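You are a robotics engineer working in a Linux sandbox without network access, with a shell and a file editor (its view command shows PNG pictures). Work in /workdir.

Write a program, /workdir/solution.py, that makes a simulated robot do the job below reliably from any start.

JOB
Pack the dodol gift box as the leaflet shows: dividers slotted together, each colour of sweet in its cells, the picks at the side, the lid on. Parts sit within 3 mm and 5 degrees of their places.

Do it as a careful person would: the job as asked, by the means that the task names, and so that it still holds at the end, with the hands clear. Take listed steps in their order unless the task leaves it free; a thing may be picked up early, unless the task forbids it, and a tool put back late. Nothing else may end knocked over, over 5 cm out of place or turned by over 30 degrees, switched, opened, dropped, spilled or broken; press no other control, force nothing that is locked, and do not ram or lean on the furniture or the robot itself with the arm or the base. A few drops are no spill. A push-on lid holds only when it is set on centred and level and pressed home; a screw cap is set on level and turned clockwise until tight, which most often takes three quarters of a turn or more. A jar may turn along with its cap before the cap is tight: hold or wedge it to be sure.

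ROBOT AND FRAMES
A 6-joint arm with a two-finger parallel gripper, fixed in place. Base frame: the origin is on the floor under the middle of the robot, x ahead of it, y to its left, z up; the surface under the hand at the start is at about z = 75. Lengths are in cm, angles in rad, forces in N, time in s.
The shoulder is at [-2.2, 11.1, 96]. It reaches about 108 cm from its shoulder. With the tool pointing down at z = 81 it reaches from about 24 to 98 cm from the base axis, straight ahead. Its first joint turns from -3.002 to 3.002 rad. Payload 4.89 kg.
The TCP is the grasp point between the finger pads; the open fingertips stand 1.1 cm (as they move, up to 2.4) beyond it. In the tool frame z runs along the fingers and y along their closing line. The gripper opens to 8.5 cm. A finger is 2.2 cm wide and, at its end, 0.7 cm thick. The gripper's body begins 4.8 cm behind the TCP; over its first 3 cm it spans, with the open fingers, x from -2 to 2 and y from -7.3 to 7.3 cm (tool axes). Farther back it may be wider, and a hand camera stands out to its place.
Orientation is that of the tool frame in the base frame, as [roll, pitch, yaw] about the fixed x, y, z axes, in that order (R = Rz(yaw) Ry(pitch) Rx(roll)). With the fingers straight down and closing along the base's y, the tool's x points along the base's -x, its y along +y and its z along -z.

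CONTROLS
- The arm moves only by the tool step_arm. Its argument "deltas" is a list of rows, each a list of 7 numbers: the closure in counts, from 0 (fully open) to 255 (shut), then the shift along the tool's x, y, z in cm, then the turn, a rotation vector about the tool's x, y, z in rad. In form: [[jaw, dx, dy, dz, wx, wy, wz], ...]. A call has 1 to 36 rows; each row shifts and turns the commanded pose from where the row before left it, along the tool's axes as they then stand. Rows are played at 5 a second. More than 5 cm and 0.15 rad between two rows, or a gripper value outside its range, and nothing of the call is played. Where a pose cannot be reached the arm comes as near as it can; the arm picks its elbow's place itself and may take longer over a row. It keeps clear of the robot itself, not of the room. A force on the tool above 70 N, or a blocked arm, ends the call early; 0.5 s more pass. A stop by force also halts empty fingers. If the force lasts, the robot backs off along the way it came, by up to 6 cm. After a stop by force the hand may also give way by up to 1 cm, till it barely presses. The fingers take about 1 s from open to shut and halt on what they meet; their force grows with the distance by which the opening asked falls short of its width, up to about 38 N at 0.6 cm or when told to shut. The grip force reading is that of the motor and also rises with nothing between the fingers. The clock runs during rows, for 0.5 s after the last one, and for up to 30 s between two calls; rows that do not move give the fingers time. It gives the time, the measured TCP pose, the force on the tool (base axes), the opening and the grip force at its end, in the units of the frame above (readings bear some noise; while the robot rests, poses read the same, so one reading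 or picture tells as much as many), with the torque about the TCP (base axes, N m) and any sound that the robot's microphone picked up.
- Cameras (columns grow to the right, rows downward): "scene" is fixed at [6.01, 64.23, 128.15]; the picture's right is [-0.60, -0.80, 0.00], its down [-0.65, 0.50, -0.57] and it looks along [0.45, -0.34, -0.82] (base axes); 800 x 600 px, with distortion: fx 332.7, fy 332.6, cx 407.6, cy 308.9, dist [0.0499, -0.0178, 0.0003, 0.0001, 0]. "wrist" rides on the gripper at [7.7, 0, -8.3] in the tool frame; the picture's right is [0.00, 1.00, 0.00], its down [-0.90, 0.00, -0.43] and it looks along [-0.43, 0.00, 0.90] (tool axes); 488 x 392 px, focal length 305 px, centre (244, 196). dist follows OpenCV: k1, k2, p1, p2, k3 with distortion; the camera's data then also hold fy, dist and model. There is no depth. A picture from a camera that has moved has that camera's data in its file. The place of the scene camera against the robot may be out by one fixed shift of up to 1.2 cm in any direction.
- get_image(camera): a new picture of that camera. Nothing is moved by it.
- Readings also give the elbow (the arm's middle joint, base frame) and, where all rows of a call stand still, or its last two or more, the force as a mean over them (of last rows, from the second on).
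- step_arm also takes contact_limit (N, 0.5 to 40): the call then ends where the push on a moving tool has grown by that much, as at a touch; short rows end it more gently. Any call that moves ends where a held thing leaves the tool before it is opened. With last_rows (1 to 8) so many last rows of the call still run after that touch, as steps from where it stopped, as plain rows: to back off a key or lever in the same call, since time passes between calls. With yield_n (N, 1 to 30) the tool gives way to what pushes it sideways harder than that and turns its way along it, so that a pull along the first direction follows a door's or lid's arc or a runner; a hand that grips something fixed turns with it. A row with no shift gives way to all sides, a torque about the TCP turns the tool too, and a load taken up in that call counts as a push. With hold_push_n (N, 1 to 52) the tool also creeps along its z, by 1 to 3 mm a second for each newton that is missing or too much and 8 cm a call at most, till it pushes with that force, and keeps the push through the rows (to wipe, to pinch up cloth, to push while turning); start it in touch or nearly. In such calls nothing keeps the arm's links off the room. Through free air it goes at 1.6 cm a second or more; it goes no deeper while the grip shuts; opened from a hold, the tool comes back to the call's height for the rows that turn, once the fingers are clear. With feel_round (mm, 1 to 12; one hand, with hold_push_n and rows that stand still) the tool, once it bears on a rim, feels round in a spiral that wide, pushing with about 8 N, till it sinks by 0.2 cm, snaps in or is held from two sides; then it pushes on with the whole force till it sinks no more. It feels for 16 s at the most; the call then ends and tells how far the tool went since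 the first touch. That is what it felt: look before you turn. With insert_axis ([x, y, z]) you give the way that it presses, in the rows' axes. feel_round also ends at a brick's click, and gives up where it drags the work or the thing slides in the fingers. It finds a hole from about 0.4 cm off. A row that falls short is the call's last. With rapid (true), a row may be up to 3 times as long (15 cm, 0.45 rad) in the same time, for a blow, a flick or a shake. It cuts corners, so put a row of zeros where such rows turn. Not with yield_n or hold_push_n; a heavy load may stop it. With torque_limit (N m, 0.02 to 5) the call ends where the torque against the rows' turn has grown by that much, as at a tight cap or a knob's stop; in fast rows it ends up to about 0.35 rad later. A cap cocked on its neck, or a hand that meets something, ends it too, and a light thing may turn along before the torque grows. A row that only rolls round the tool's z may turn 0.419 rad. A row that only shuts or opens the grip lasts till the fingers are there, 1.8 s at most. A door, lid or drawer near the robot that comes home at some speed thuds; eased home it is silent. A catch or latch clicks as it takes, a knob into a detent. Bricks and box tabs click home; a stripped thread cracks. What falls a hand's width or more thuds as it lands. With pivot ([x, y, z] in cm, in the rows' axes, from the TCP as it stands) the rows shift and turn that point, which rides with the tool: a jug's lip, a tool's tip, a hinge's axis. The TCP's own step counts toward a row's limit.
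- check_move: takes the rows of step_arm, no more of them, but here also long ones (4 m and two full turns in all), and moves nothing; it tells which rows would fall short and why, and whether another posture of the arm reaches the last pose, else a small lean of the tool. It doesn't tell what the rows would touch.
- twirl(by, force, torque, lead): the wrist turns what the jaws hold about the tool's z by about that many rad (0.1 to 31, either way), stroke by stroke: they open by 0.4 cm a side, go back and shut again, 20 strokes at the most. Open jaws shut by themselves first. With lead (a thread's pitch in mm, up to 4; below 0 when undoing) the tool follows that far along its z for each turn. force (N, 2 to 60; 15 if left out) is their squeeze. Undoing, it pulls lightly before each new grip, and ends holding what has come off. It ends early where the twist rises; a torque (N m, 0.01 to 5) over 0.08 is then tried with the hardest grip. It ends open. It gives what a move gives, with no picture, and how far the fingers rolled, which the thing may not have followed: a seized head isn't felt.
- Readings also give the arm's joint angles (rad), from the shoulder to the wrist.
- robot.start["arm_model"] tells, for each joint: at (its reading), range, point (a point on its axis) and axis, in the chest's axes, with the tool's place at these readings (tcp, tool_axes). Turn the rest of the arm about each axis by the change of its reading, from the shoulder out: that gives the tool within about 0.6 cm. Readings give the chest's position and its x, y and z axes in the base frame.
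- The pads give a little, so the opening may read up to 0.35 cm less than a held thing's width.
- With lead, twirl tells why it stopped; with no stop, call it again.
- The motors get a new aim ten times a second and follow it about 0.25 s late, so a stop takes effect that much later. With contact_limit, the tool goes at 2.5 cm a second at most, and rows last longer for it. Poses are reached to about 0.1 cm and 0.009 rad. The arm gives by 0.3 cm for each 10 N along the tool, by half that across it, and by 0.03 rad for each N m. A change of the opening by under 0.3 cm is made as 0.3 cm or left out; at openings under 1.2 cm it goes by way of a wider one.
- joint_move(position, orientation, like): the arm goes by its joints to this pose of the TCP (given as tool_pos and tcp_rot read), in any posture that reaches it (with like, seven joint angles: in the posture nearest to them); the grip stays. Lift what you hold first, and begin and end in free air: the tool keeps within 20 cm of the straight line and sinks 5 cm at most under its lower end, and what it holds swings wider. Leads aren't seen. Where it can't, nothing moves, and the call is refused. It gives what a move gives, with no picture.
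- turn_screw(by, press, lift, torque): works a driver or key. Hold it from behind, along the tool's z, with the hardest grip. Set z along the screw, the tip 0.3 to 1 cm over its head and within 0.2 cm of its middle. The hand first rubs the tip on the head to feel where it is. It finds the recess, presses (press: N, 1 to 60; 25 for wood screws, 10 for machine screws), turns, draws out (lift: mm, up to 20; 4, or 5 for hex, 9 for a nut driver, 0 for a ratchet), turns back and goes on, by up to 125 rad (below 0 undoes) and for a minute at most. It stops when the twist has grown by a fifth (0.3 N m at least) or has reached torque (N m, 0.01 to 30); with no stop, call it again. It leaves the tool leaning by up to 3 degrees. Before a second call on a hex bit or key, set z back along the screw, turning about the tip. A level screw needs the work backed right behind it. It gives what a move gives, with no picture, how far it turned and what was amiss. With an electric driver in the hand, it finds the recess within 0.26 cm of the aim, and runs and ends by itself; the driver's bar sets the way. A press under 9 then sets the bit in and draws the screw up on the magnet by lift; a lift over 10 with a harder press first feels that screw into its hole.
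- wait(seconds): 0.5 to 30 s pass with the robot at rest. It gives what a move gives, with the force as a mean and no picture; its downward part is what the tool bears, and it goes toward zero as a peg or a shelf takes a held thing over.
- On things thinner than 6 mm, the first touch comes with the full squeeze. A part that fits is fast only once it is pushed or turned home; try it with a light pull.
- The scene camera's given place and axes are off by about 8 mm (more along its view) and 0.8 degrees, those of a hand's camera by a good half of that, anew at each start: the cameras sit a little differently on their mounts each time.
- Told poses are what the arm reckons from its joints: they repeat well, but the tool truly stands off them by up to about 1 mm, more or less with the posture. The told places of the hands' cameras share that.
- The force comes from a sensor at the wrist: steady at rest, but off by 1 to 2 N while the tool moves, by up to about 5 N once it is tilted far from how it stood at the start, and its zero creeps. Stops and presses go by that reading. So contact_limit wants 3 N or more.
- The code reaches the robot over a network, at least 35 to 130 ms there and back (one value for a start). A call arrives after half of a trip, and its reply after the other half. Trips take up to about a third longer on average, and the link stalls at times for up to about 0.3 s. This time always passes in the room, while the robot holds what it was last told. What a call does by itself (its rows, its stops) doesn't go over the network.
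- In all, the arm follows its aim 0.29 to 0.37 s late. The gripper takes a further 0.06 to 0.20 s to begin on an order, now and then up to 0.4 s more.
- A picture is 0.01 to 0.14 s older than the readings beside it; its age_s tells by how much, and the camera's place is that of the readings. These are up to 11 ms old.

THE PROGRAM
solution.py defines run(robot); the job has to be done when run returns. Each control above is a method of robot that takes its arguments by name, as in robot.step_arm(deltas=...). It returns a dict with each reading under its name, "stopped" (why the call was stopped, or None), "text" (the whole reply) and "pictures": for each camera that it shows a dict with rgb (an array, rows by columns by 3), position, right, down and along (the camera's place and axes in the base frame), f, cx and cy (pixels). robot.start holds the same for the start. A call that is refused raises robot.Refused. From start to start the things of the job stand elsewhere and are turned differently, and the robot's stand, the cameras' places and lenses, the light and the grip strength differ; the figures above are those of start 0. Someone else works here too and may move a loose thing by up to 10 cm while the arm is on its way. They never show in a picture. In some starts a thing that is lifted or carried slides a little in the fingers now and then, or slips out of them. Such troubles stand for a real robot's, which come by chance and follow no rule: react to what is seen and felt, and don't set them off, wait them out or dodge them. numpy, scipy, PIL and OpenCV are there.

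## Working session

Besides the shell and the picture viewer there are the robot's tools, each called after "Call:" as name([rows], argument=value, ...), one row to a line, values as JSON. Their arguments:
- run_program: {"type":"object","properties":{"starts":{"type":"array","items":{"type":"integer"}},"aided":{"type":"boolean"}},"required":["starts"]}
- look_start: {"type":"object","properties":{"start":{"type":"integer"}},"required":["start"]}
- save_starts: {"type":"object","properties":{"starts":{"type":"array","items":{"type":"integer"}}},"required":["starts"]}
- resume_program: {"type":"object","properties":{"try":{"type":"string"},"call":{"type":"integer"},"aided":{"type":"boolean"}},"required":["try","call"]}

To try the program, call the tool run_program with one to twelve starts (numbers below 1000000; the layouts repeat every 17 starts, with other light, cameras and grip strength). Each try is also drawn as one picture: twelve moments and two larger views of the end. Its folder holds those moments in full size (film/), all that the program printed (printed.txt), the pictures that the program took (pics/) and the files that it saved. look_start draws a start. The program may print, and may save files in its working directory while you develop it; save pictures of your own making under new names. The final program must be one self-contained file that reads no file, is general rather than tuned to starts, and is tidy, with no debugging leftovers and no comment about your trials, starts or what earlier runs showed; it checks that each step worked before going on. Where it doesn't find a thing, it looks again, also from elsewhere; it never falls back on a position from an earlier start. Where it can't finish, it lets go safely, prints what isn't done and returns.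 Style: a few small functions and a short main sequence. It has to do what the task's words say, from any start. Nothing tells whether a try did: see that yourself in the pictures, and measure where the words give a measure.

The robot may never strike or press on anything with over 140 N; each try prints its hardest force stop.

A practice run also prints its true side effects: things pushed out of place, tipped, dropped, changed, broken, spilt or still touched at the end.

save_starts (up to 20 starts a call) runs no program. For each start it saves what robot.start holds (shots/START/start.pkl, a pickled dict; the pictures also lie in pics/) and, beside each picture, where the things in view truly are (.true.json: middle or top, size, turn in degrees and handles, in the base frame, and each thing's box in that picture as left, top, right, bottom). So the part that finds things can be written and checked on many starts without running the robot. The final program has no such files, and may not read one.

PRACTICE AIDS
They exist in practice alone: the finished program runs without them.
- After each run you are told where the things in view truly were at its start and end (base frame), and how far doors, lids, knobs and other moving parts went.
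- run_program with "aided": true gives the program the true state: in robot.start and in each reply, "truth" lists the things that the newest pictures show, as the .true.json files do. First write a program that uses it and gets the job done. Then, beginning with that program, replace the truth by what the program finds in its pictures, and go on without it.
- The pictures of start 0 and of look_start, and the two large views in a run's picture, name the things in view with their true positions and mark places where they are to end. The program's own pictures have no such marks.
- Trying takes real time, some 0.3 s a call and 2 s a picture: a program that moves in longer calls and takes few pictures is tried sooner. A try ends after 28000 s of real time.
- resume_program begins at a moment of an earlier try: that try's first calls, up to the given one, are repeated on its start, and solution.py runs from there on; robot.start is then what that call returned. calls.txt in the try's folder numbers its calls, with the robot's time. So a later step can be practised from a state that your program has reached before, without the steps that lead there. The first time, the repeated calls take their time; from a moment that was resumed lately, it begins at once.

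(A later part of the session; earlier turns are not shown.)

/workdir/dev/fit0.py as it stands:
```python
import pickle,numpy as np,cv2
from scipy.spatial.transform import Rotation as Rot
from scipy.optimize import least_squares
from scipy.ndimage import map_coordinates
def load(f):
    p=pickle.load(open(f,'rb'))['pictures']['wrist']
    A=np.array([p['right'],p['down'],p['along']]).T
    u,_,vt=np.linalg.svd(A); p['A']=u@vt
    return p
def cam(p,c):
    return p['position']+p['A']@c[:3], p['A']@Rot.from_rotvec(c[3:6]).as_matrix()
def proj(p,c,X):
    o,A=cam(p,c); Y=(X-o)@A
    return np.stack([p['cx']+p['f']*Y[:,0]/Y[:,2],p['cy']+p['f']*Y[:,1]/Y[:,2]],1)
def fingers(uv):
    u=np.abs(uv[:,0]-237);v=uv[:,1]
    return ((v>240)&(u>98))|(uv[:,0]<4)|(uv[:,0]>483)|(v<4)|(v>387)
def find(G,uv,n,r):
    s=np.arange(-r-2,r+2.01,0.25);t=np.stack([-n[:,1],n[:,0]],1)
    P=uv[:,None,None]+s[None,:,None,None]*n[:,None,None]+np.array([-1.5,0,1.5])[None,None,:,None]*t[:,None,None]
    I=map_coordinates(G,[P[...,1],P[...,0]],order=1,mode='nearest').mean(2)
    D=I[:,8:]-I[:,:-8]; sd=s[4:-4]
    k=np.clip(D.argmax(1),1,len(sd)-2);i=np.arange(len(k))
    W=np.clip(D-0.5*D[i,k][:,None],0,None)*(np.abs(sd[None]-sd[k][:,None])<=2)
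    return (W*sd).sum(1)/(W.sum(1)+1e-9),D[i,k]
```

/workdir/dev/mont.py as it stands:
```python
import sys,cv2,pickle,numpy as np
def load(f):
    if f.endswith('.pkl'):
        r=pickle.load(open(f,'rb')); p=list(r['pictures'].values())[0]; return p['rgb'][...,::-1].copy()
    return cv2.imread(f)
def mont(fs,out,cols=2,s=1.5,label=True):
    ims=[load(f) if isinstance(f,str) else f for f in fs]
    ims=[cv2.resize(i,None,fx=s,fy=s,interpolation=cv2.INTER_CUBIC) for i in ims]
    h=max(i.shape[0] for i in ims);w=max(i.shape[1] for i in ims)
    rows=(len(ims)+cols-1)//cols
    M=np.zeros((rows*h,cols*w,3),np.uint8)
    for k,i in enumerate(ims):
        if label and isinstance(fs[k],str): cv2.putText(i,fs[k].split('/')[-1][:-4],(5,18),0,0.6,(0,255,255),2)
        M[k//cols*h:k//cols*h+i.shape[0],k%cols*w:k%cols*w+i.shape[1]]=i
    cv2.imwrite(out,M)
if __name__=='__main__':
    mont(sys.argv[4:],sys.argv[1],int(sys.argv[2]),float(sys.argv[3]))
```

Call:
run_program(starts=[19,20,23,24,26,27,28,29,30,31,32,33], aided=true)

```text
start 19: the program ran to its end; ended at 73 s after 67 calls; force stops 0; side effects: none; picture: runs/009_start19/film.png
truly, at the start (base frame, cm): red gift box middle [68.0, 15.9, 77.0], turned 5.0 degrees; slotted card divider middle [61.5, 43.7, 76.8], turned -90.0 degrees; slotted card divider middle [65.5, 43.7, 76.8], turned -90.0 degrees; slotted card divider middle [69.5, 43.7, 76.8], turned -90.0 degrees; slotted card divider middle [73.5, 43.7, 76.8], turned -90.0 degrees; brown soursop sweet middle [86.0, 52.2, 77.3], turned -90.0 degrees; brown soursop sweet middle [79.0, 52.2, 77.3], turned 51.0 degrees; brown soursop sweet middle [66.0, -7.7, 77.3], turned -168.0 degrees; green pandan sweet middle [87.8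, 41.5, 77.3], turned -2.0 degrees; green pandan sweet middle [79.0, 43.7, 77.3], turned 98.0 degrees; green pandan sweet middle [54.0, -12.2, 76.5], turned -41.0 degrees; purple yam sweet middle [86.0, 35.2, 77.3], turned 4.0 degrees; purple yam sweet middle [77.0, 29.0, 76.9], turned 113.0 degrees; purple yam sweet middle [67.0, -25.8, 77.3], turned 93.0 degrees; bamboo pick packet middle [45.4, -10.4, 75.8], turned 67.0 degrees; window lid middle [80.0, -16.2, 77.9], turned -90.0 degrees
truly, at the end (base frame, cm): red gift box middle [68.0, 15.9, 77.0], turned 5.0 degrees; slotted card divider middle [61.5, 43.7, 76.8], turned -90.0 degrees; slotted card divider middle [65.5, 43.7, 76.8], turned -90.0 degrees; slotted card divider middle [69.5, 43.7, 76.8], turned -90.0 degrees; slotted card divider middle [73.5, 43.7, 76.8], turned -90.0 degrees; brown soursop sweet middle [86.0, 52.2, 77.3], turned -90.0 degrees; brown soursop sweet middle [79.0, 52.2, 77.3], turned 51.0 degrees; brown soursop sweet middle [66.0, -7.7, 77.3], turned -168.0 degrees; green pandan sweet middle [87.8, 41.5, 77.3], turned -2.0 degrees; green pandan sweet middle [79.0, 43.7, 77.3], turned 98.0 degrees; green pandan sweet middle [54.0, -12.2, 76.5], turned -41.0 degrees; purple yam sweet middle [86.0, 35.2, 77.3], turned 4.0 degrees; purple yam sweet middle [77.0, 29.0, 76.9], turned 113.0 degrees; purple yam sweet middle [67.0, -25.8, 77.3], turned 93.0 degrees; bamboo pick packet middle [45.4, -10.4, 75.8], turned 67.0 degrees; window lid middle [80.0, -16.2, 77.9], turned -90.0 degrees
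16

start 20: the program ran to its end; ended at 85 s after 71 calls; force stops 0; side effects: none; picture: runs/009_start20/film.png
truly, at the start (base frame, cm): red gift box middle [75.8, 5.9, 77.0], turned 180.0 degrees; slotted card divider middle [56.5, 38.7, 76.8], turned -90.0 degrees; slotted card divider middle [60.5, 38.7, 76.8], turned -90.0 degrees; slotted card divider middle [64.5, 38.7, 76.8], turned -90.0 degrees; slotted card divider middle [68.5, 38.7, 76.8], turned -90.0 degrees; brown soursop sweet middle [82.5, 51.4, 77.3], turned -91.0 degrees; brown soursop sweet middle [74.0, 47.2, 77.3], turned 51.0 degrees; brown soursop sweet middle [60.8, -12.3, 77.3], turned -169.0 degrees; green pandan sweet middle [84.7, 40.5, 77.3], turned -132.0 degrees; green pandan sweet middle [77.6, 39.3, 77.3], turned -169.0 degrees; green pandan sweet middle [54.1, -18.0, 77.3], turned -107.0 degrees; purple yam sweet middle [82.9, 19.9, 76.5], turned 57.0 degrees; purple yam sweet middle [78.6, 30.2, 77.3], turned 93.0 degrees; purple yam sweet middle [54.7, -31.3, 77.3], turned -67.0 degrees; bamboo pick packet middle [51.0, -7.7, 76.2], turned -67.0 degrees; window lid middle [74.6, -21.1, 77.9], turned -91.0 degrees
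truly, at the end (base frame, cm): red gift box middle [75.8, 5.9, 77.0], turned 180.0 degrees; slotted card divider middle [56.5, 38.7, 76.8], turned -90.0 degrees; slotted card divider middle [60.5, 38.7, 76.8], turned -90.0 degrees; slotted card divider middle [64.5, 38.7, 76.8], turned -90.0 degrees; slotted card divider middle [68.5, 38.7, 76.8], turned -90.0 degrees; brown soursop sweet middle [82.5, 51.4, 77.3], turned -91.0 degrees; brown soursop sweet middle [74.0, 47.2, 77.3], turned 51.0 degrees; brown soursop sweet middle [60.8, -12.3, 77.3], turned -169.0 degrees; green pandan sweet middle [84.7, 40.5, 77.3], turned -132.0 degrees; green pandan sweet middle [77.6, 39.3, 77.3], turned -169.0 degrees; green pandan sweet middle [54.1, -18.0, 77.3], turned -107.0 degrees; purple yam sweet middle [82.9, 19.9, 76.5], turned 57.0 degrees; purple yam sweet middle [78.6, 30.2, 77.3], turned 93.0 degrees; purple yam sweet middle [54.7, -31.3, 77.3], turned -67.0 degrees; bamboo pick packet middle [51.0, -7.7, 76.2], turned -67.0 degrees; window lid middle [74.6, -21.1, 77.9], turned -91.0 degrees
16

start 23: the program ran to its end; ended at 77 s after 67 calls; force stops 0; side effects: none; picture: runs/009_start23/film.png
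truly, at the start (base frame, cm): red gift box middle [74.3, 27.0, 77.0], turned -103.0 degrees; slotted card divider middle [56.5, 58.7, 76.8], turned -90.0 degrees; slotted card divider middle [60.5, 58.7, 76.8], turned -90.0 degrees; slotted card divider middle [64.5, 58.7, 76.8], turned -90.0 degrees; slotted card divider middle [68.5, 58.7, 76.8], turned -90.0 degrees; brown soursop sweet middle [79.6, 69.8, 77.3], turned 76.0 degrees; brown soursop sweet middle [72.1, 69.9, 77.3], turned 83.0 degrees; brown soursop sweet middle [59.0, 11.4, 77.3], turned -156.0 degrees; green pandan sweet middle [80.8, 61.1, 77.3], turned 78.0 degrees; green pandan sweet middle [71.8, 63.1, 77.3], turned 90.0 degrees; green pandan sweet middle [54.9, 3.6, 77.3], turned 73.0 degrees; purple yam sweet middle [77.1, 43.1, 76.5], turned 149.0 degrees; purple yam sweet middle [74.0, 50.2, 77.3], turned 145.0 degrees; purple yam sweet middle [59.9, -15.5, 77.0], turned 103.0 degrees; bamboo pick packet middle [40.7, 5.0, 75.8], turned -174.0 degrees; window lid middle [75.0, -1.2, 77.9], turned -90.0 degrees
truly, at the end (base frame, cm): red gift box middle [74.3, 27.0, 77.0], turned -103.0 degrees; slotted card divider middle [56.5, 58.7, 76.8], turned -90.0 degrees; slotted card divider middle [60.5, 58.7, 76.8], turned -90.0 degrees; slotted card divider middle [64.5, 58.7, 76.8], turned -90.0 degrees; slotted card divider middle [68.5, 58.7, 76.8], turned -90.0 degrees; brown soursop sweet middle [79.6, 69.8, 77.3], turned 76.0 degrees; brown soursop sweet middle [72.1, 69.9, 77.3], turned 83.0 degrees; brown soursop sweet middle [59.0, 11.4, 77.3], turned -156.0 degrees; green pandan sweet middle [80.8, 61.1, 77.3], turned 78.0 degrees; green pandan sweet middle [71.8, 63.1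, 77.3], turned 90.0 degrees; green pandan sweet middle [54.9, 3.6, 77.3], turned 73.0 degrees; purple yam sweet middle [77.1, 43.1, 76.5], turned 149.0 degrees; purple yam sweet middle [74.0, 50.2, 77.3], turned 145.0 degrees; purple yam sweet middle [59.9, -15.5, 77.0], turned 103.0 degrees; bamboo pick packet middle [40.7, 5.0, 75.8], turned -174.0 degrees; window lid middle [75.0, -1.2, 77.9], turned -90.0 degrees
16

start 24: the program ran to its end; ended at 72 s after 65 calls; force stops 0; side effects: none; picture: runs/009_start24/film.png
truly, at the start (base frame, cm): red gift box middle [70.4, 28.9, 77.0], turned -85.0 degrees; slotted card divider middle [56.5, 58.7, 76.8], turned -90.0 degrees; slotted card divider middle [60.5, 58.7, 76.8], turned -90.0 degrees; slotted card divider middle [64.5, 58.7, 76.8], turned -90.0 degrees; slotted card divider middle [68.5, 58.7, 76.8], turned -90.0 degrees; brown soursop sweet middle [83.2, 65.7, 77.3], turned 60.0 degrees; brown soursop sweet middle [76.2, 69.5, 77.3], turned 166.0 degrees; brown soursop sweet middle [59.4, 11.4, 77.3], turned 145.0 degrees; green pandan sweet middle [84.3, 57.7, 77.3], turned -168.0 degrees; green pandan sweet middle [74.0, 58.7, 77.3], turned 98.0 degrees; green pandan sweet middle [59.1, -6.9, 77.3], turned -17.0 degrees; purple yam sweet middle [78.7, 47.2, 77.3], turned -145.0 degrees; purple yam sweet middle [72.4, 44.1, 77.0], turned -74.0 degrees; purple yam sweet middle [61.0, -14.3, 77.3], turned -21.0 degrees; bamboo pick packet middle [47.5, 4.9, 75.8], turned -125.0 degrees; window lid middle [76.3, 0.9, 77.9], turned -94.0 degrees
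truly, at the end (base frame, cm): red gift box middle [70.4, 28.9, 77.0], turned -85.0 degrees; slotted card divider middle [56.5, 58.7, 76.8], turned -90.0 degrees; slotted card divider middle [60.5, 58.7, 76.8], turned -90.0 degrees; slotted card divider middle [64.5, 58.7, 76.8], turned -90.0 degrees; slotted card divider middle [68.5, 58.7, 76.8], turned -90.0 degrees; brown soursop sweet middle [83.2, 65.7, 77.3], turned 60.0 degrees; brown soursop sweet middle [76.2, 69.5, 77.3], turned 166.0 degrees; brown soursop sweet middle [59.4, 11.4, 77.3], turned 145.0 degrees; green pandan sweet middle [84.3, 57.7, 77.3], turned -168.0 degrees; green pandan sweet middle [74.0, 58.7, 77.3], turned 98.0 degrees; green pandan sweet middle [59.1, -6.9, 77.3], turned -17.0 degrees; purple yam sweet middle [78.7, 47.2, 77.3], turned -145.0 degrees; purple yam sweet middle [72.4, 44.1, 77.0], turned -74.0 degrees; purple yam sweet middle [61.0, -14.3, 77.3], turned -21.0 degrees; bamboo pick packet middle [47.5, 4.9, 75.8], turned -125.0 degrees; window lid middle [76.3, 0.9, 77.9], turned -94.0 degrees
16

start 26: the program ran to its end; ended at 85 s after 75 calls; force stops 0; side effects: none; picture: runs/009_start26/film.png
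truly, at the start (base frame, cm): red gift box middle [63.8, 13.7, 77.0], turned -93.0 degrees; slotted card divider middle [46.5, 43.7, 76.8], turned -90.0 degrees; slotted card divider middle [50.5, 43.7, 76.8], turned -90.0 degrees; slotted card divider middle [54.5, 43.7, 76.8], turned -90.0 degrees; slotted card divider middle [58.5, 43.7, 76.8], turned -90.0 degrees; brown soursop sweet middle [72.8, 53.3, 77.3], turned -22.0 degrees; brown soursop sweet middle [62.4, 51.2, 77.3], turned 162.0 degrees; brown soursop sweet middle [51.4, -2.0, 77.1], turned 157.0 degrees; green pandan sweet middle [71.0, 43.7, 77.3], turned -43.0 degrees; green pandan sweet middle [64.0, 43.7, 77.3], turned 98.0 degrees; green pandan sweet middle [51.0, -16.2, 77.3], turned -121.0 degrees; purple yam sweet middle [67.9, 34.7, 77.3], turned 104.0 degrees; purple yam sweet middle [61.9, 27.9, 76.5], turned 11.0 degrees; purple yam sweet middle [45.0, -31.0, 76.9], turned 168.0 degrees; bamboo pick packet middle [42.6, -2.9, 76.4], turned 117.0 degrees; window lid middle [65.0, -16.2, 77.9], turned -90.0 degrees
truly, at the end (base frame, cm): red gift box middle [63.8, 13.7, 77.0], turned -93.0 degrees; slotted card divider middle [46.5, 43.7, 76.8], turned -90.0 degrees; slotted card divider middle [50.5, 43.7, 76.8], turned -90.0 degrees; slotted card divider middle [54.5, 43.7, 76.8], turned -90.0 degrees; slotted card divider middle [58.5, 43.7, 76.8], turned -90.0 degrees; brown soursop sweet middle [72.8, 53.3, 77.3], turned -22.0 degrees; brown soursop sweet middle [62.4, 51.2, 77.3], turned 162.0 degrees; brown soursop sweet middle [51.4, -2.0, 77.1], turned 157.0 degrees; green pandan sweet middle [71.0, 43.7, 77.3], turned -43.0 degrees; green pandan sweet middle [64.0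, 43.7, 77.3], turned 98.0 degrees; green pandan sweet middle [51.0, -16.2, 77.3], turned -121.0 degrees; purple yam sweet middle [67.9, 34.7, 77.3], turned 104.0 degrees; purple yam sweet middle [61.9, 27.9, 76.5], turned 11.0 degrees; purple yam sweet middle [45.0, -31.0, 76.9], turned 168.0 degrees; bamboo pick packet middle [42.6, -2.9, 76.4], turned 117.0 degrees; window lid middle [65.0, -16.2, 77.9], turned -90.0 degrees
16

start 27: the program ran to its end; ended at 80 s after 73 calls; force stops 0; side effects: none; picture: runs/009_start27/film.png
truly, at the start (base frame, cm): red gift box middle [66.9, 11.8, 77.0], turned 13.0 degrees; slotted card divider middle [51.1, 38.1, 76.8], turned -87.0 degrees; slotted card divider middle [55.1, 38.3, 76.8], turned -87.0 degrees; slotted card divider middle [59.1, 38.4, 76.8], turned -87.0 degrees; slotted card divider middle [63.1, 38.6, 76.8], turned -87.0 degrees; brown soursop sweet middle [76.7, 49.1, 77.3], turned 105.0 degrees; brown soursop sweet middle [67.1, 46.8, 77.3], turned -1.0 degrees; brown soursop sweet middle [57.4, -13.4, 77.3], turned -170.0 degrees; green pandan sweet middle [78.3, 41.3, 77.3], turned -82.0 degrees; green pandan sweet middle [69.0, 37.6, 77.3], turned -157.0 degrees; green pandan sweet middle [41.3, -13.1, 76.5], turned -60.0 degrees; purple yam sweet middle [77.2, 26.9, 77.3], turned 60.0 degrees; purple yam sweet middle [69.0, 30.4, 77.3], turned 148.0 degrees; purple yam sweet middle [43.7, -25.0, 76.5], turned -50.0 degrees; bamboo pick packet middle [56.3, -32.5, 76.6], turned -79.0 degrees; window lid middle [71.0, -22.4, 77.9], turned -92.0 degrees
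truly, at the end (base frame, cm): red gift box middle [66.9, 11.8, 77.0], turned 13.0 degrees; slotted card divider middle [51.1, 38.1, 76.8], turned -87.0 degrees; slotted card divider middle [55.1, 38.3, 76.8], turned -87.0 degrees; slotted card divider middle [59.1, 38.4, 76.8], turned -87.0 degrees; slotted card divider middle [63.1, 38.6, 76.8], turned -87.0 degrees; brown soursop sweet middle [76.7, 49.1, 77.3], turned 105.0 degrees; brown soursop sweet middle [67.1, 46.8, 77.3], turned -1.0 degrees; brown soursop sweet middle [57.4, -13.4, 77.3], turned -170.0 degrees; green pandan sweet middle [78.3, 41.3, 77.3], turned -82.0 degrees; green pandan sweet middle [69.0, 37.6, 77.3], turned -157.0 degrees; green pandan sweet middle [41.3, -13.1, 76.5], turned -60.0 degrees; purple yam sweet middle [77.2, 26.9, 77.3], turned 60.0 degrees; purple yam sweet middle [69.0, 30.4, 77.3], turned 148.0 degrees; purple yam sweet middle [43.7, -25.0, 76.5], turned -50.0 degrees; bamboo pick packet middle [56.3, -32.5, 76.6], turned -79.0 degrees; window lid middle [71.0, -22.4, 77.9], turned -92.0 degrees
16

start 28: the program ran to its end; ended at 86 s after 75 calls; force stops 0; side effects: none; picture: runs/009_start28/film.png
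truly, at the start (base frame, cm): red gift box middle [59.0, 12.2, 77.0], turned 77.0 degrees; slotted card divider middle [46.5, 43.7, 76.8], turned -90.0 degrees; slotted card divider middle [50.5, 43.7, 76.8], turned -90.0 degrees; slotted card divider middle [54.5, 43.7, 76.8], turned -90.0 degrees; slotted card divider middle [58.5, 43.7, 76.8], turned -90.0 degrees; brown soursop sweet middle [66.7, 51.2, 77.3], turned -34.0 degrees; brown soursop sweet middle [64.0, 58.2, 77.0], turned -93.0 degrees; brown soursop sweet middle [51.0, -7.7, 77.3], turned -168.0 degrees; green pandan sweet middle [73.8, 41.6, 77.3], turned -155.0 degrees; green pandan sweet middle [64.0, 43.7, 77.3], turned 98.0 degrees; green pandan sweet middle [38.5, -15.1, 76.5], turned -91.0 degrees; purple yam sweet middle [73.9, 32.4, 77.3], turned -49.0 degrees; purple yam sweet middle [64.7, 28.4, 76.8], turned -123.0 degrees; purple yam sweet middle [47.8, -30.6, 77.0], turned -24.0 degrees; bamboo pick packet middle [38.0, -1.9, 75.8], turned 38.0 degrees; window lid middle [65.0, -16.2, 77.9], turned -90.0 degrees
truly, at the end (base frame, cm): red gift box middle [59.0, 12.2, 77.0], turned 77.0 degrees; slotted card divider middle [46.5, 43.7, 76.8], turned -90.0 degrees; slotted card divider middle [50.5, 43.7, 76.8], turned -90.0 degrees; slotted card divider middle [54.5, 43.7, 76.8], turned -90.0 degrees; slotted card divider middle [58.5, 43.7, 76.8], turned -90.0 degrees; brown soursop sweet middle [66.7, 51.2, 77.3], turned -34.0 degrees; brown soursop sweet middle [64.0, 58.2, 77.0], turned -93.0 degrees; brown soursop sweet middle [51.0, -7.7, 77.3], turned -168.0 degrees; green pandan sweet middle [73.8, 41.6, 77.3], turned -155.0 degrees; green pandan sweet middle [64.0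, 43.7, 77.3], turned 98.0 degrees; green pandan sweet middle [38.5, -15.1, 76.5], turned -91.0 degrees; purple yam sweet middle [73.9, 32.4, 77.3], turned -49.0 degrees; purple yam sweet middle [64.7, 28.4, 76.8], turned -123.0 degrees; purple yam sweet middle [47.8, -30.6, 77.0], turned -24.0 degrees; bamboo pick packet middle [38.0, -1.9, 75.8], turned 38.0 degrees; window lid middle [65.0, -16.2, 77.9], turned -90.0 degrees
16

start 29: the program ran to its end; ended at 79 s after 67 calls; force stops 0; side effects: none; picture: runs/009_start29/film.png
truly, at the start (base frame, cm): red gift box middle [60.8, 22.0, 77.0], turned -11.0 degrees; slotted card divider middle [51.7, 57.1, 76.8], turned -96.0 degrees; slotted card divider middle [55.7, 56.7, 76.8], turned -96.0 degrees; slotted card divider middle [59.6, 56.2, 76.8], turned -96.0 degrees; slotted card divider middle [63.6, 55.8, 76.8], turned -96.0 degrees; brown soursop sweet middle [77.0, 62.9, 77.3], turned -96.0 degrees; brown soursop sweet middle [70.0, 63.7, 77.3], turned 45.0 degrees; brown soursop sweet middle [52.2, 7.2, 76.9], turned 135.0 degrees; green pandan sweet middle [78.3, 51.5, 77.3], turned 67.0 degrees; green pandan sweet middle [70.7, 56.9, 77.3], turned -95.0 degrees; green pandan sweet middle [51.0, -7.6, 77.3], turned -116.0 degrees; purple yam sweet middle [76.2, 43.1, 77.3], turned -153.0 degrees; purple yam sweet middle [66.7, 37.8, 76.5], turned -109.0 degrees; purple yam sweet middle [48.4, -18.4, 77.3], turned -31.0 degrees; bamboo pick packet middle [40.7, -9.9, 76.3], turned -145.0 degrees; window lid middle [65.0, -6.5, 77.9], turned -85.0 degrees
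truly, at the end (base frame, cm): red gift box middle [60.8, 22.0, 77.0], turned -11.0 degrees; slotted card divider middle [51.7, 57.1, 76.8], turned -96.0 degrees; slotted card divider middle [55.7, 56.7, 76.8], turned -96.0 degrees; slotted card divider middle [59.6, 56.2, 76.8], turned -96.0 degrees; slotted card divider middle [63.6, 55.8, 76.8], turned -96.0 degrees; brown soursop sweet middle [77.0, 62.9, 77.3], turned -96.0 degrees; brown soursop sweet middle [70.0, 63.7, 77.3], turned 45.0 degrees; brown soursop sweet middle [52.2, 7.2, 76.9], turned 135.0 degrees; green pandan sweet middle [78.3, 51.5, 77.3], turned 67.0 degrees; green pandan sweet middle [70.7, 56.9, 77.3], turned -95.0 degrees; green pandan sweet middle [51.0, -7.6, 77.3], turned -116.0 degrees; purple yam sweet middle [76.2, 43.1, 77.3], turned -153.0 degrees; purple yam sweet middle [66.7, 37.8, 76.5], turned -109.0 degrees; purple yam sweet middle [48.4, -18.4, 77.3], turned -31.0 degrees; bamboo pick packet middle [40.7, -9.9, 76.3], turned -145.0 degrees; window lid middle [65.0, -6.5, 77.9], turned -85.0 degrees
16

start 30: the program ran to its end; ended at 83 s after 73 calls; force stops 0; side effects: none; picture: runs/009_start30/film.png
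truly, at the start (base frame, cm): red gift box middle [59.5, 15.6, 77.0], turned -6.0 degrees; slotted card divider middle [47.7, 43.6, 76.8], turned -90.0 degrees; slotted card divider middle [51.7, 43.6, 76.8], turned -90.0 degrees; slotted card divider middle [55.7, 43.6, 76.8], turned -90.0 degrees; slotted card divider middle [59.7, 43.6, 76.8], turned -90.0 degrees; brown soursop sweet middle [75.2, 51.7, 77.3], turned 0.0 degrees; brown soursop sweet middle [65.2, 52.0, 77.3], turned 51.0 degrees; brown soursop sweet middle [51.8, -4.1, 77.3], turned -165.0 degrees; green pandan sweet middle [73.5, 40.5, 77.3], turned -103.0 degrees; green pandan sweet middle [64.1, 41.9, 77.3], turned 152.0 degrees; green pandan sweet middle [53.6, -16.7, 77.3], turned 9.0 degrees; purple yam sweet middle [73.9, 33.3, 77.3], turned 98.0 degrees; purple yam sweet middle [65.2, 31.2, 77.3], turned -60.0 degrees; purple yam sweet middle [51.2, -25.2, 77.3], turned 130.0 degrees; bamboo pick packet middle [44.2, -4.6, 76.5], turned 113.0 degrees; window lid middle [66.2, -11.9, 77.9], turned -87.0 degrees
truly, at the end (base frame, cm): red gift box middle [59.5, 15.6, 77.0], turned -6.0 degrees; slotted card divider middle [47.7, 43.6, 76.8], turned -90.0 degrees; slotted card divider middle [51.7, 43.6, 76.8], turned -90.0 degrees; slotted card divider middle [55.7, 43.6, 76.8], turned -90.0 degrees; slotted card divider middle [59.7, 43.6, 76.8], turned -90.0 degrees; brown soursop sweet middle [75.2, 51.7, 77.3], turned 0.0 degrees; brown soursop sweet middle [65.2, 52.0, 77.3], turned 51.0 degrees; brown soursop sweet middle [51.8, -4.1, 77.3], turned -165.0 degrees; green pandan sweet middle [73.5, 40.5, 77.3], turned -103.0 degrees; green pandan sweet middle [64.1, 41.9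, 77.3], turned 152.0 degrees; green pandan sweet middle [53.6, -16.7, 77.3], turned 9.0 degrees; purple yam sweet middle [73.9, 33.3, 77.3], turned 98.0 degrees; purple yam sweet middle [65.2, 31.2, 77.3], turned -60.0 degrees; purple yam sweet middle [51.2, -25.2, 77.3], turned 130.0 degrees; bamboo pick packet middle [44.2, -4.6, 76.5], turned 113.0 degrees; window lid middle [66.2, -11.9, 77.9], turned -87.0 degrees
16

start 31: the program ran to its end; ended at 84 s after 71 calls; force stops 0; side effects: none; picture: runs/009_start31/film.png
truly, at the start (base frame, cm): red gift box middle [59.4, 17.9, 77.0], turned -167.0 degrees; slotted card divider middle [46.5, 52.8, 76.8], turned -90.0 degrees; slotted card divider middle [50.5, 52.8, 76.8], turned -90.0 degrees; slotted card divider middle [54.5, 52.8, 76.8], turned -90.0 degrees; slotted card divider middle [58.5, 52.8, 76.8], turned -90.0 degrees; brown soursop sweet middle [71.1, 61.2, 77.3], turned -90.0 degrees; brown soursop sweet middle [64.8, 67.1, 77.0], turned 174.0 degrees; brown soursop sweet middle [50.9, 1.8, 77.3], turned 80.0 degrees; green pandan sweet middle [71.9, 53.6, 77.3], turned -5.0 degrees; green pandan sweet middle [64.0, 58.1, 77.3], turned -7.0 degrees; green pandan sweet middle [40.2, 4.8, 76.5], turned -145.0 degrees; purple yam sweet middle [71.9, 41.0, 77.3], turned 123.0 degrees; purple yam sweet middle [65.6, 39.4, 77.3], turned 14.0 degrees; purple yam sweet middle [37.0, -13.5, 76.5], turned 29.0 degrees; bamboo pick packet middle [46.7, -9.1, 76.6], turned -92.0 degrees; window lid middle [65.9, -9.8, 77.9], turned -92.0 degrees
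truly, at the end (base frame, cm): red gift box middle [59.4, 17.9, 77.0], turned -167.0 degrees; slotted card divider middle [46.5, 52.8, 76.8], turned -90.0 degrees; slotted card divider middle [50.5, 52.8, 76.8], turned -90.0 degrees; slotted card divider middle [54.5, 52.8, 76.8], turned -90.0 degrees; slotted card divider middle [58.5, 52.8, 76.8], turned -90.0 degrees; brown soursop sweet middle [71.1, 61.2, 77.3], turned -90.0 degrees; brown soursop sweet middle [64.8, 67.1, 77.0], turned 174.0 degrees; brown soursop sweet middle [50.9, 1.8, 77.3], turned 80.0 degrees; green pandan sweet middle [71.9, 53.6, 77.3], turned -5.0 degrees; green pandan sweet middle [64.0, 58.1, 77.3], turned -7.0 degrees; green pandan sweet middle [40.2, 4.8, 76.5], turned -145.0 degrees; purple yam sweet middle [71.9, 41.0, 77.3], turned 123.0 degrees; purple yam sweet middle [65.6, 39.4, 77.3], turned 14.0 degrees; purple yam sweet middle [37.0, -13.5, 76.5], turned 29.0 degrees; bamboo pick packet middle [46.7, -9.1, 76.6], turned -92.0 degrees; window lid middle [65.9, -9.8, 77.9], turned -92.0 degrees
16

start 32: the program crashed; ended at 15 s after 13 calls; force stops 0; side effects: none; picture: runs/009_start32/film.png
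truly, at the start (base frame, cm): 
truly, at the end (base frame, cm): 
0
Traceback (most recent call last):
  File "solution.py", line 66, in run
    box=np.array([t for t in things if 'gift' in t['name']][0]['centre'])
                 ~~~~~~~~~~~~~~~~~~~~~~~~~~~~~~~~~~~~~~~~~~^^^
IndexError: list index out of range

start 33: the program ran to its end; ended at 79 s after 67 calls; force stops 0; side effects: none; picture: runs/009_start33/film.png
truly, at the start (base frame, cm): red gift box middle [74.6, 12.4, 77.0], turned 10.0 degrees; slotted card divider middle [61.1, 43.0, 76.8], turned -89.0 degrees; slotted card divider middle [65.1, 43.0, 76.8], turned -89.0 degrees; slotted card divider middle [69.1, 43.1, 76.8], turned -89.0 degrees; slotted card divider middle [73.1, 43.2, 76.8], turned -89.0 degrees; brown soursop sweet middle [85.5, 51.9, 77.3], turned -89.0 degrees; brown soursop sweet middle [77.9, 58.0, 76.9], turned -153.0 degrees; brown soursop sweet middle [66.9, -5.8, 77.3], turned 82.0 degrees; green pandan sweet middle [88.7, 45.5, 77.3], turned 160.0 degrees; green pandan sweet middle [81.9, 42.3, 77.3], turned 171.0 degrees; green pandan sweet middle [52.9, -11.6, 76.5], turned -93.0 degrees; purple yam sweet middle [84.9, 28.3, 76.9], turned 173.0 degrees; purple yam sweet middle [78.8, 34.8, 77.3], turned 146.0 degrees; purple yam sweet middle [67.5, -27.5, 77.3], turned -73.0 degrees; bamboo pick packet middle [58.9, -29.0, 75.8], turned 95.0 degrees; window lid middle [81.4, -15.5, 77.9], turned 1.0 degrees
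truly, at the end (base frame, cm): red gift box middle [74.6, 12.4, 77.0], turned 10.0 degrees; slotted card divider middle [61.1, 43.0, 76.8], turned -89.0 degrees; slotted card divider middle [65.1, 43.0, 76.8], turned -89.0 degrees; slotted card divider middle [69.1, 43.1, 76.8], turned -89.0 degrees; slotted card divider middle [73.1, 43.2, 76.8], turned -89.0 degrees; brown soursop sweet middle [85.5, 51.9, 77.3], turned -89.0 degrees; brown soursop sweet middle [77.9, 58.0, 76.9], turned -153.0 degrees; brown soursop sweet middle [66.9, -5.8, 77.3], turned 82.0 degrees; green pandan sweet middle [88.7, 45.5, 77.3], turned 160.0 degrees; green pandan sweet middle [81.9, 42.3, 77.3], turned 171.0 degrees; green pandan sweet middle [52.9, -11.6, 76.5], turned -93.0 degrees; purple yam sweet middle [84.9, 28.3, 76.9], turned 173.0 degrees; purple yam sweet middle [78.8, 34.8, 77.3], turned 146.0 degrees; purple yam sweet middle [67.5, -27.5, 77.3], turned -73.0 degrees; bamboo pick packet middle [58.9, -29.0, 75.8], turned 95.0 degrees; window lid middle [81.4, -15.5, 77.9], turned 1.0 degrees
16
```

```bash
cd /workdir; python3 dev/mont.py v.png 4 1 $(for s in runs/008* runs/009*; do echo $s/leaf.pkl; done)
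```

```text
Traceback (most recent call last):
  File "/workdir/dev/mont.py", line 17, in <module>
    mont(sys.argv[4:],sys.argv[1],int(sys.argv[2]),float(sys.argv[3]))
    ~~~~^^^^^^^^^^^^^^^^^^^^^^^^^^^^^^^^^^^^^^^^^^^^^^^^^^^^^^^^^^^^^^
  File "/workdir/dev/mont.py", line 7, in mont
    ims=[load(f) if isinstance(f,str) else f for f in fs]
         ~~~~^^^
  File "/workdir/dev/mont.py", line 4, in load
    r=pickle.load(open(f,'rb')); p=list(r['pictures'].values())[0]; return p['rgb'][...,::-1].copy()
                  ~~~~^^^^^^^^
FileNotFoundError: [Errno 2] No such file or directory: 'runs/009_start32/leaf.pkl'
```

View /workdir/v.png

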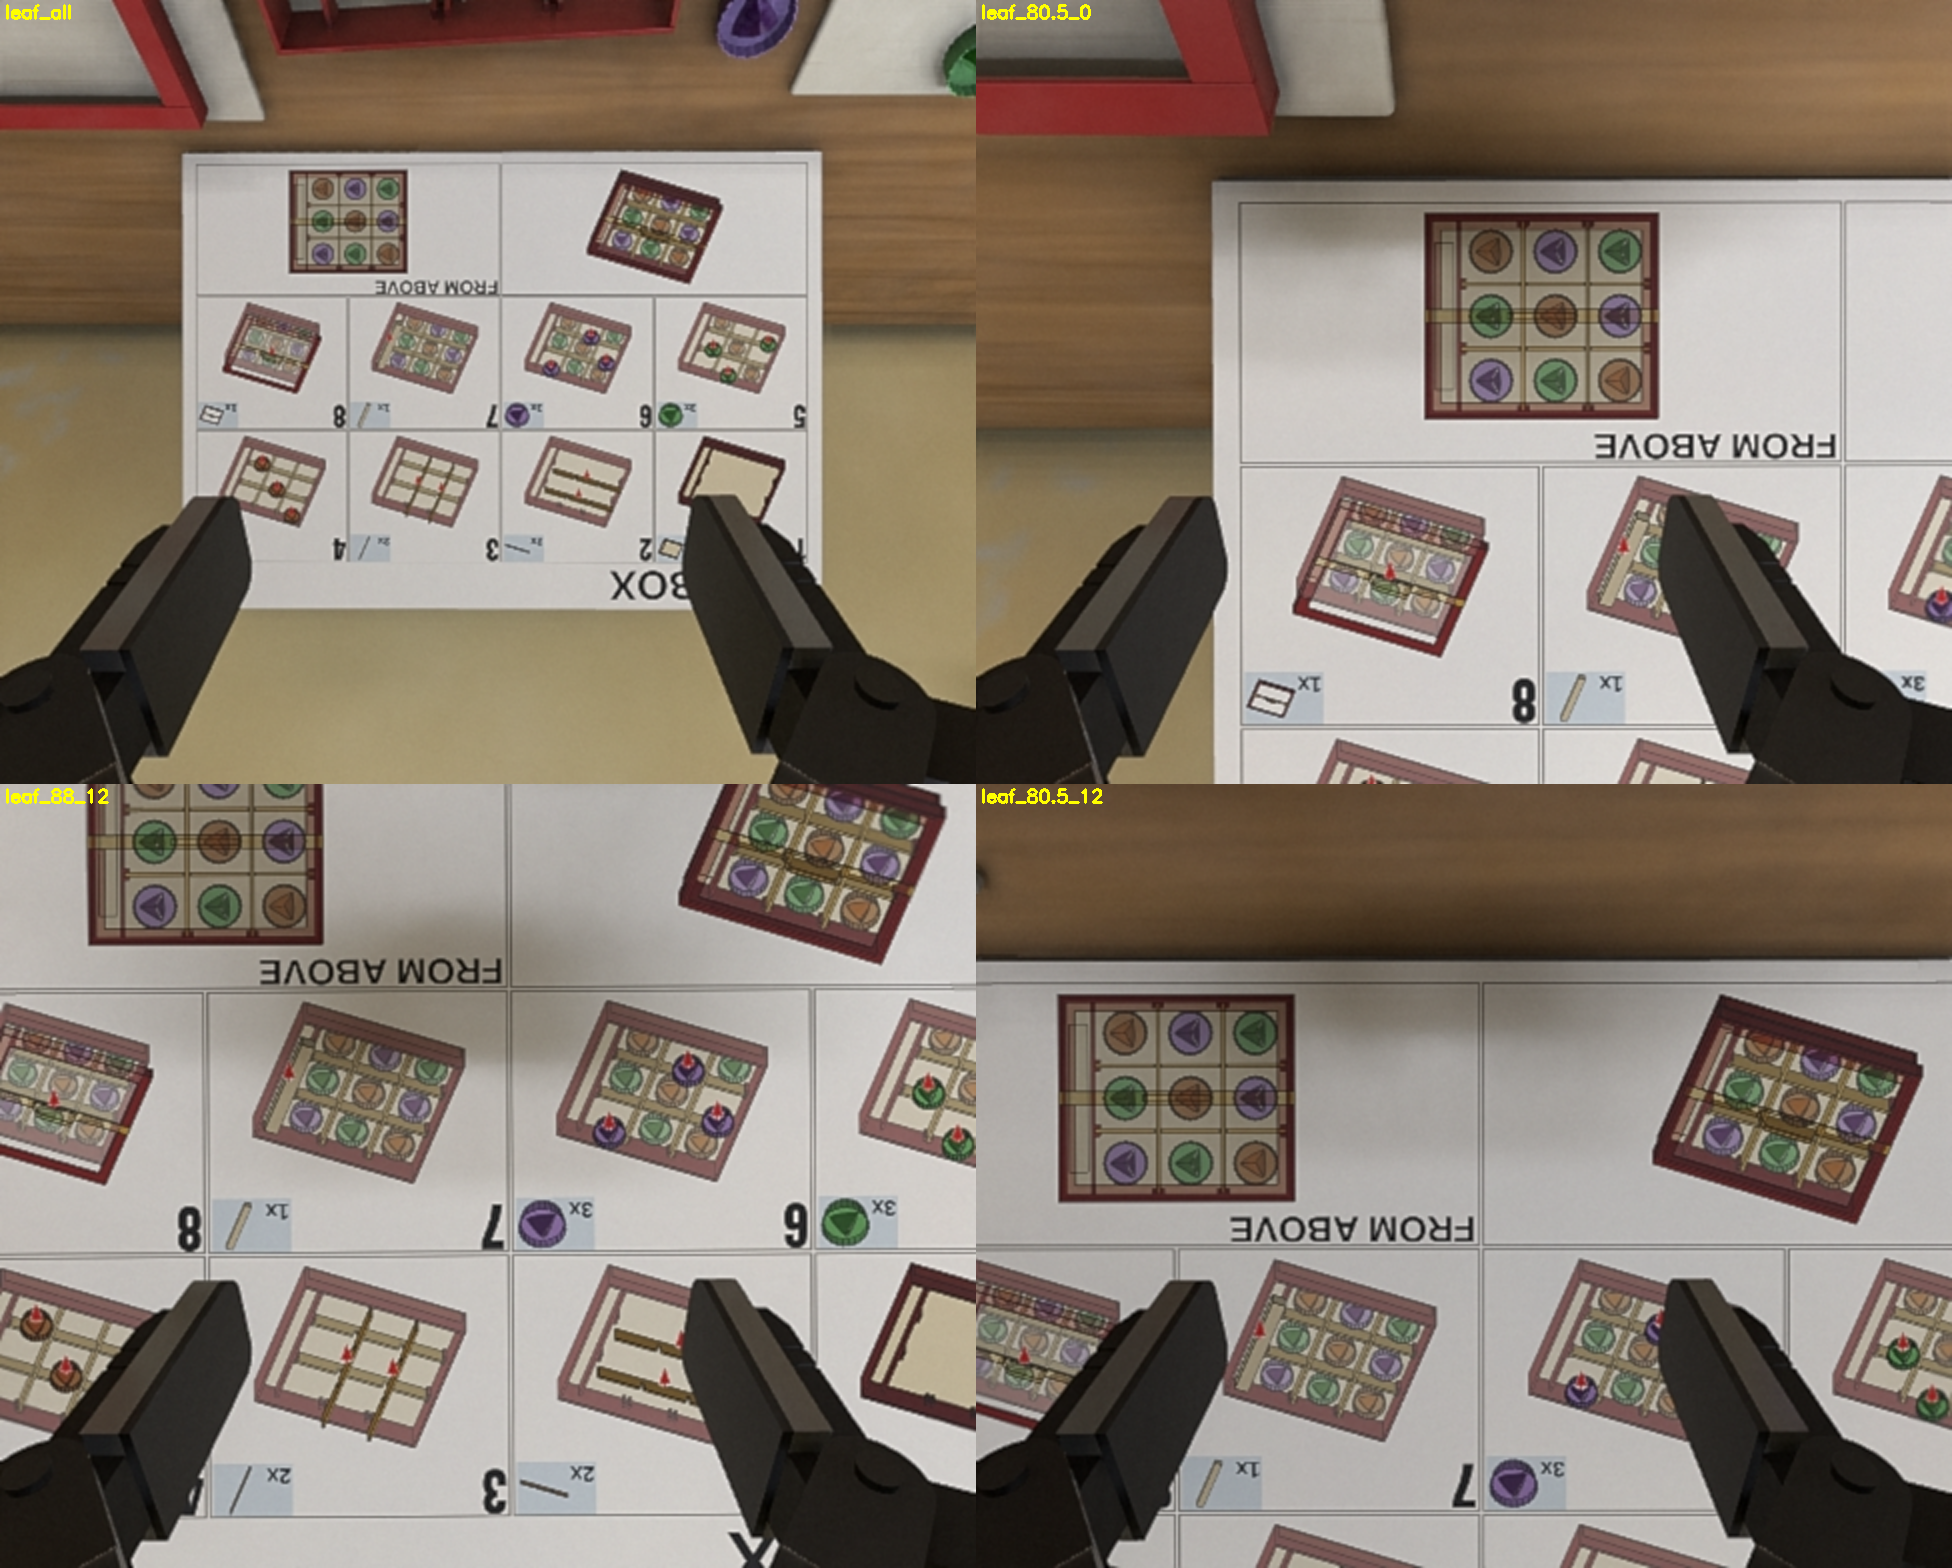

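```bash
cd /workdir; rm v.png; python3 - <<'EOF'
import sys,glob; sys.path.insert(0,'dev')
from mont import *
ims=[load(f)[:330,40:450].copy() for f in sorted(glob.glob('runs/00[89]*/leaf.pkl'))]
mont(ims,'v.png',5,0.95)
mont([f'runs/009_start32/survey{k}.pkl' for k in range(6)],'v2.png',3,1)
EOF
```

```text
(no output)
```

View /workdir/v.png

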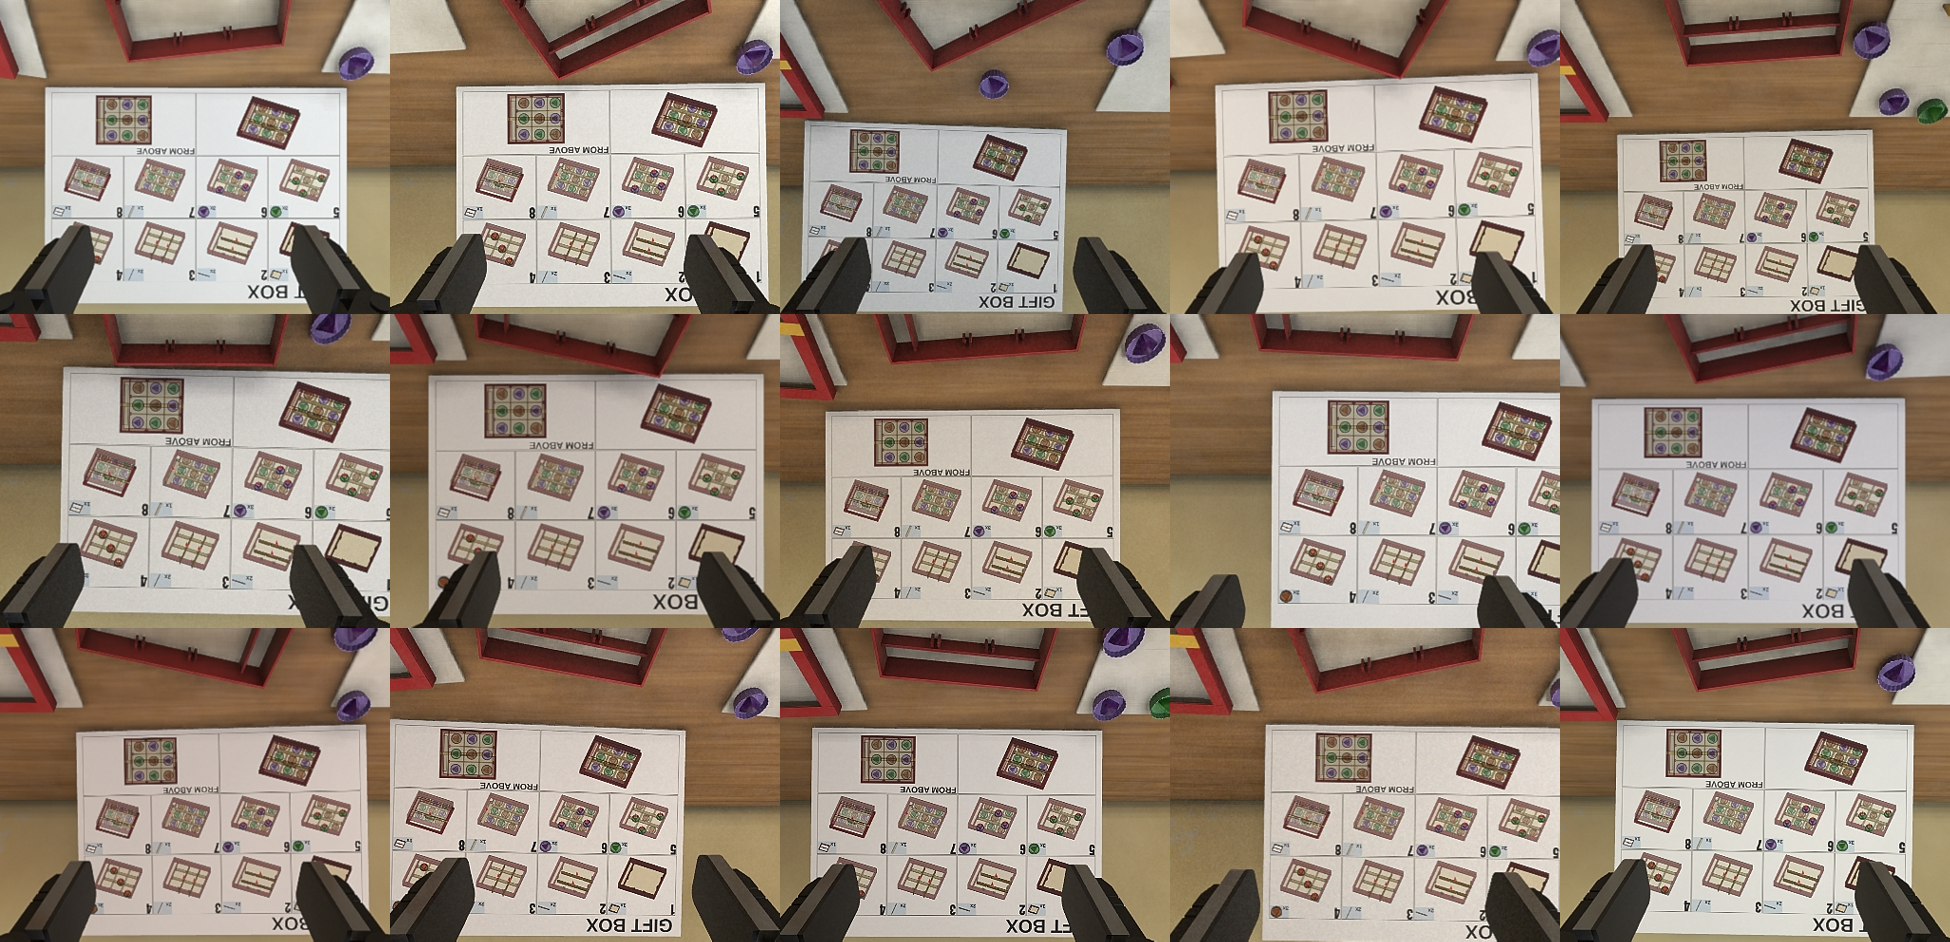

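View /workdir/v2.png

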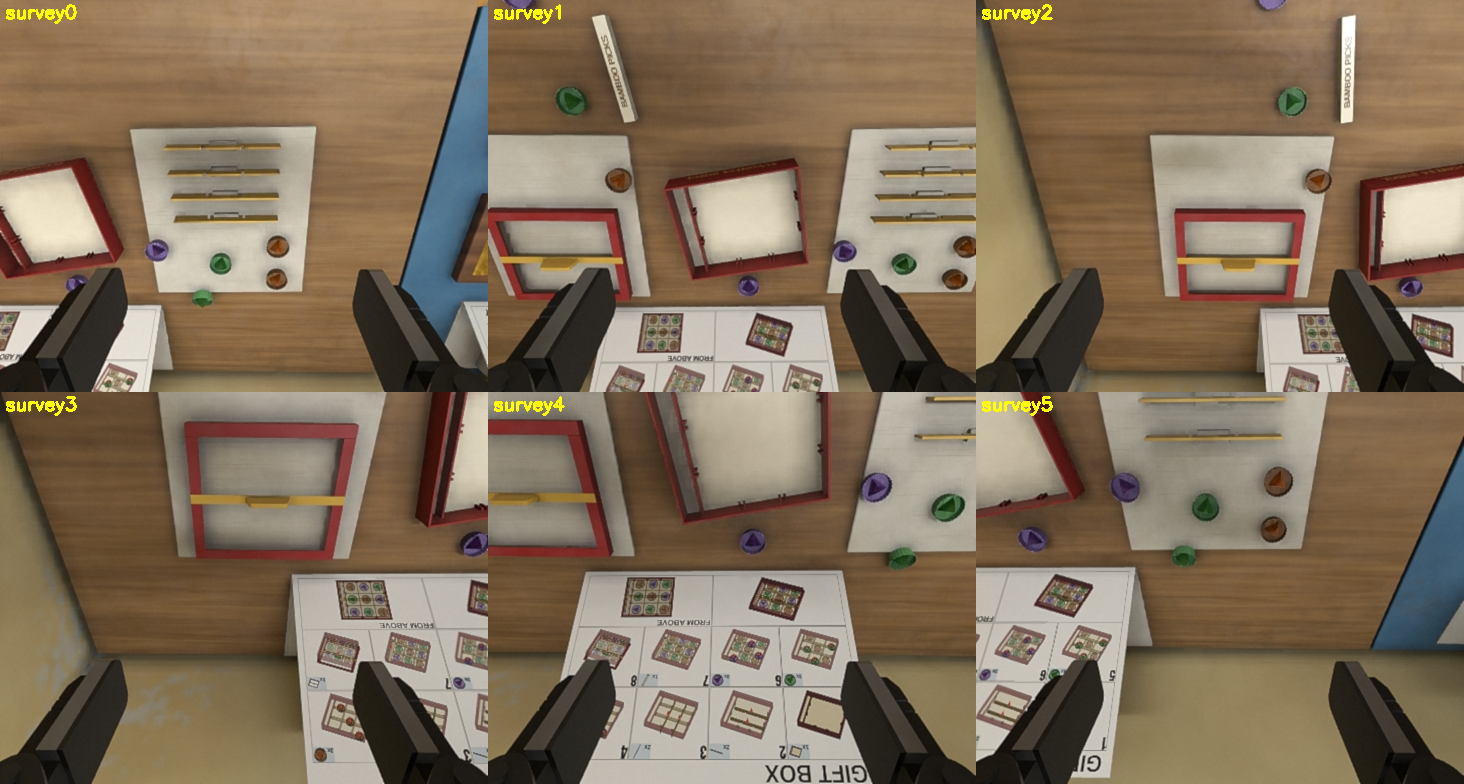

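```bash
cd /workdir; rm v.png v2.png
python3 - <<'EOF'
import sys,glob; sys.path.insert(0,'dev')
from fit0 import *
from mont import mont
ims=[]
for d in ['008_start8','009_start23','009_start28','008_start5','009_start31']:
    for k in range(9):
        f=f'runs/{d}/sw{k}a.pkl'; r=pickle.load(open(f,'rb')); p=load(f)
        ims.append(p['rgb'][140:260,184:304,::-1].copy())
mont(ims,'v.png',9,1.8)
mont([f'runs/{d}/{n}.pkl' for d in ('009_start27','009_start30','008_start8') for n in ('pka','pkb','dside','lidb')],'v2.png',4,0.9)
EOF
```

```text
(no output)
```

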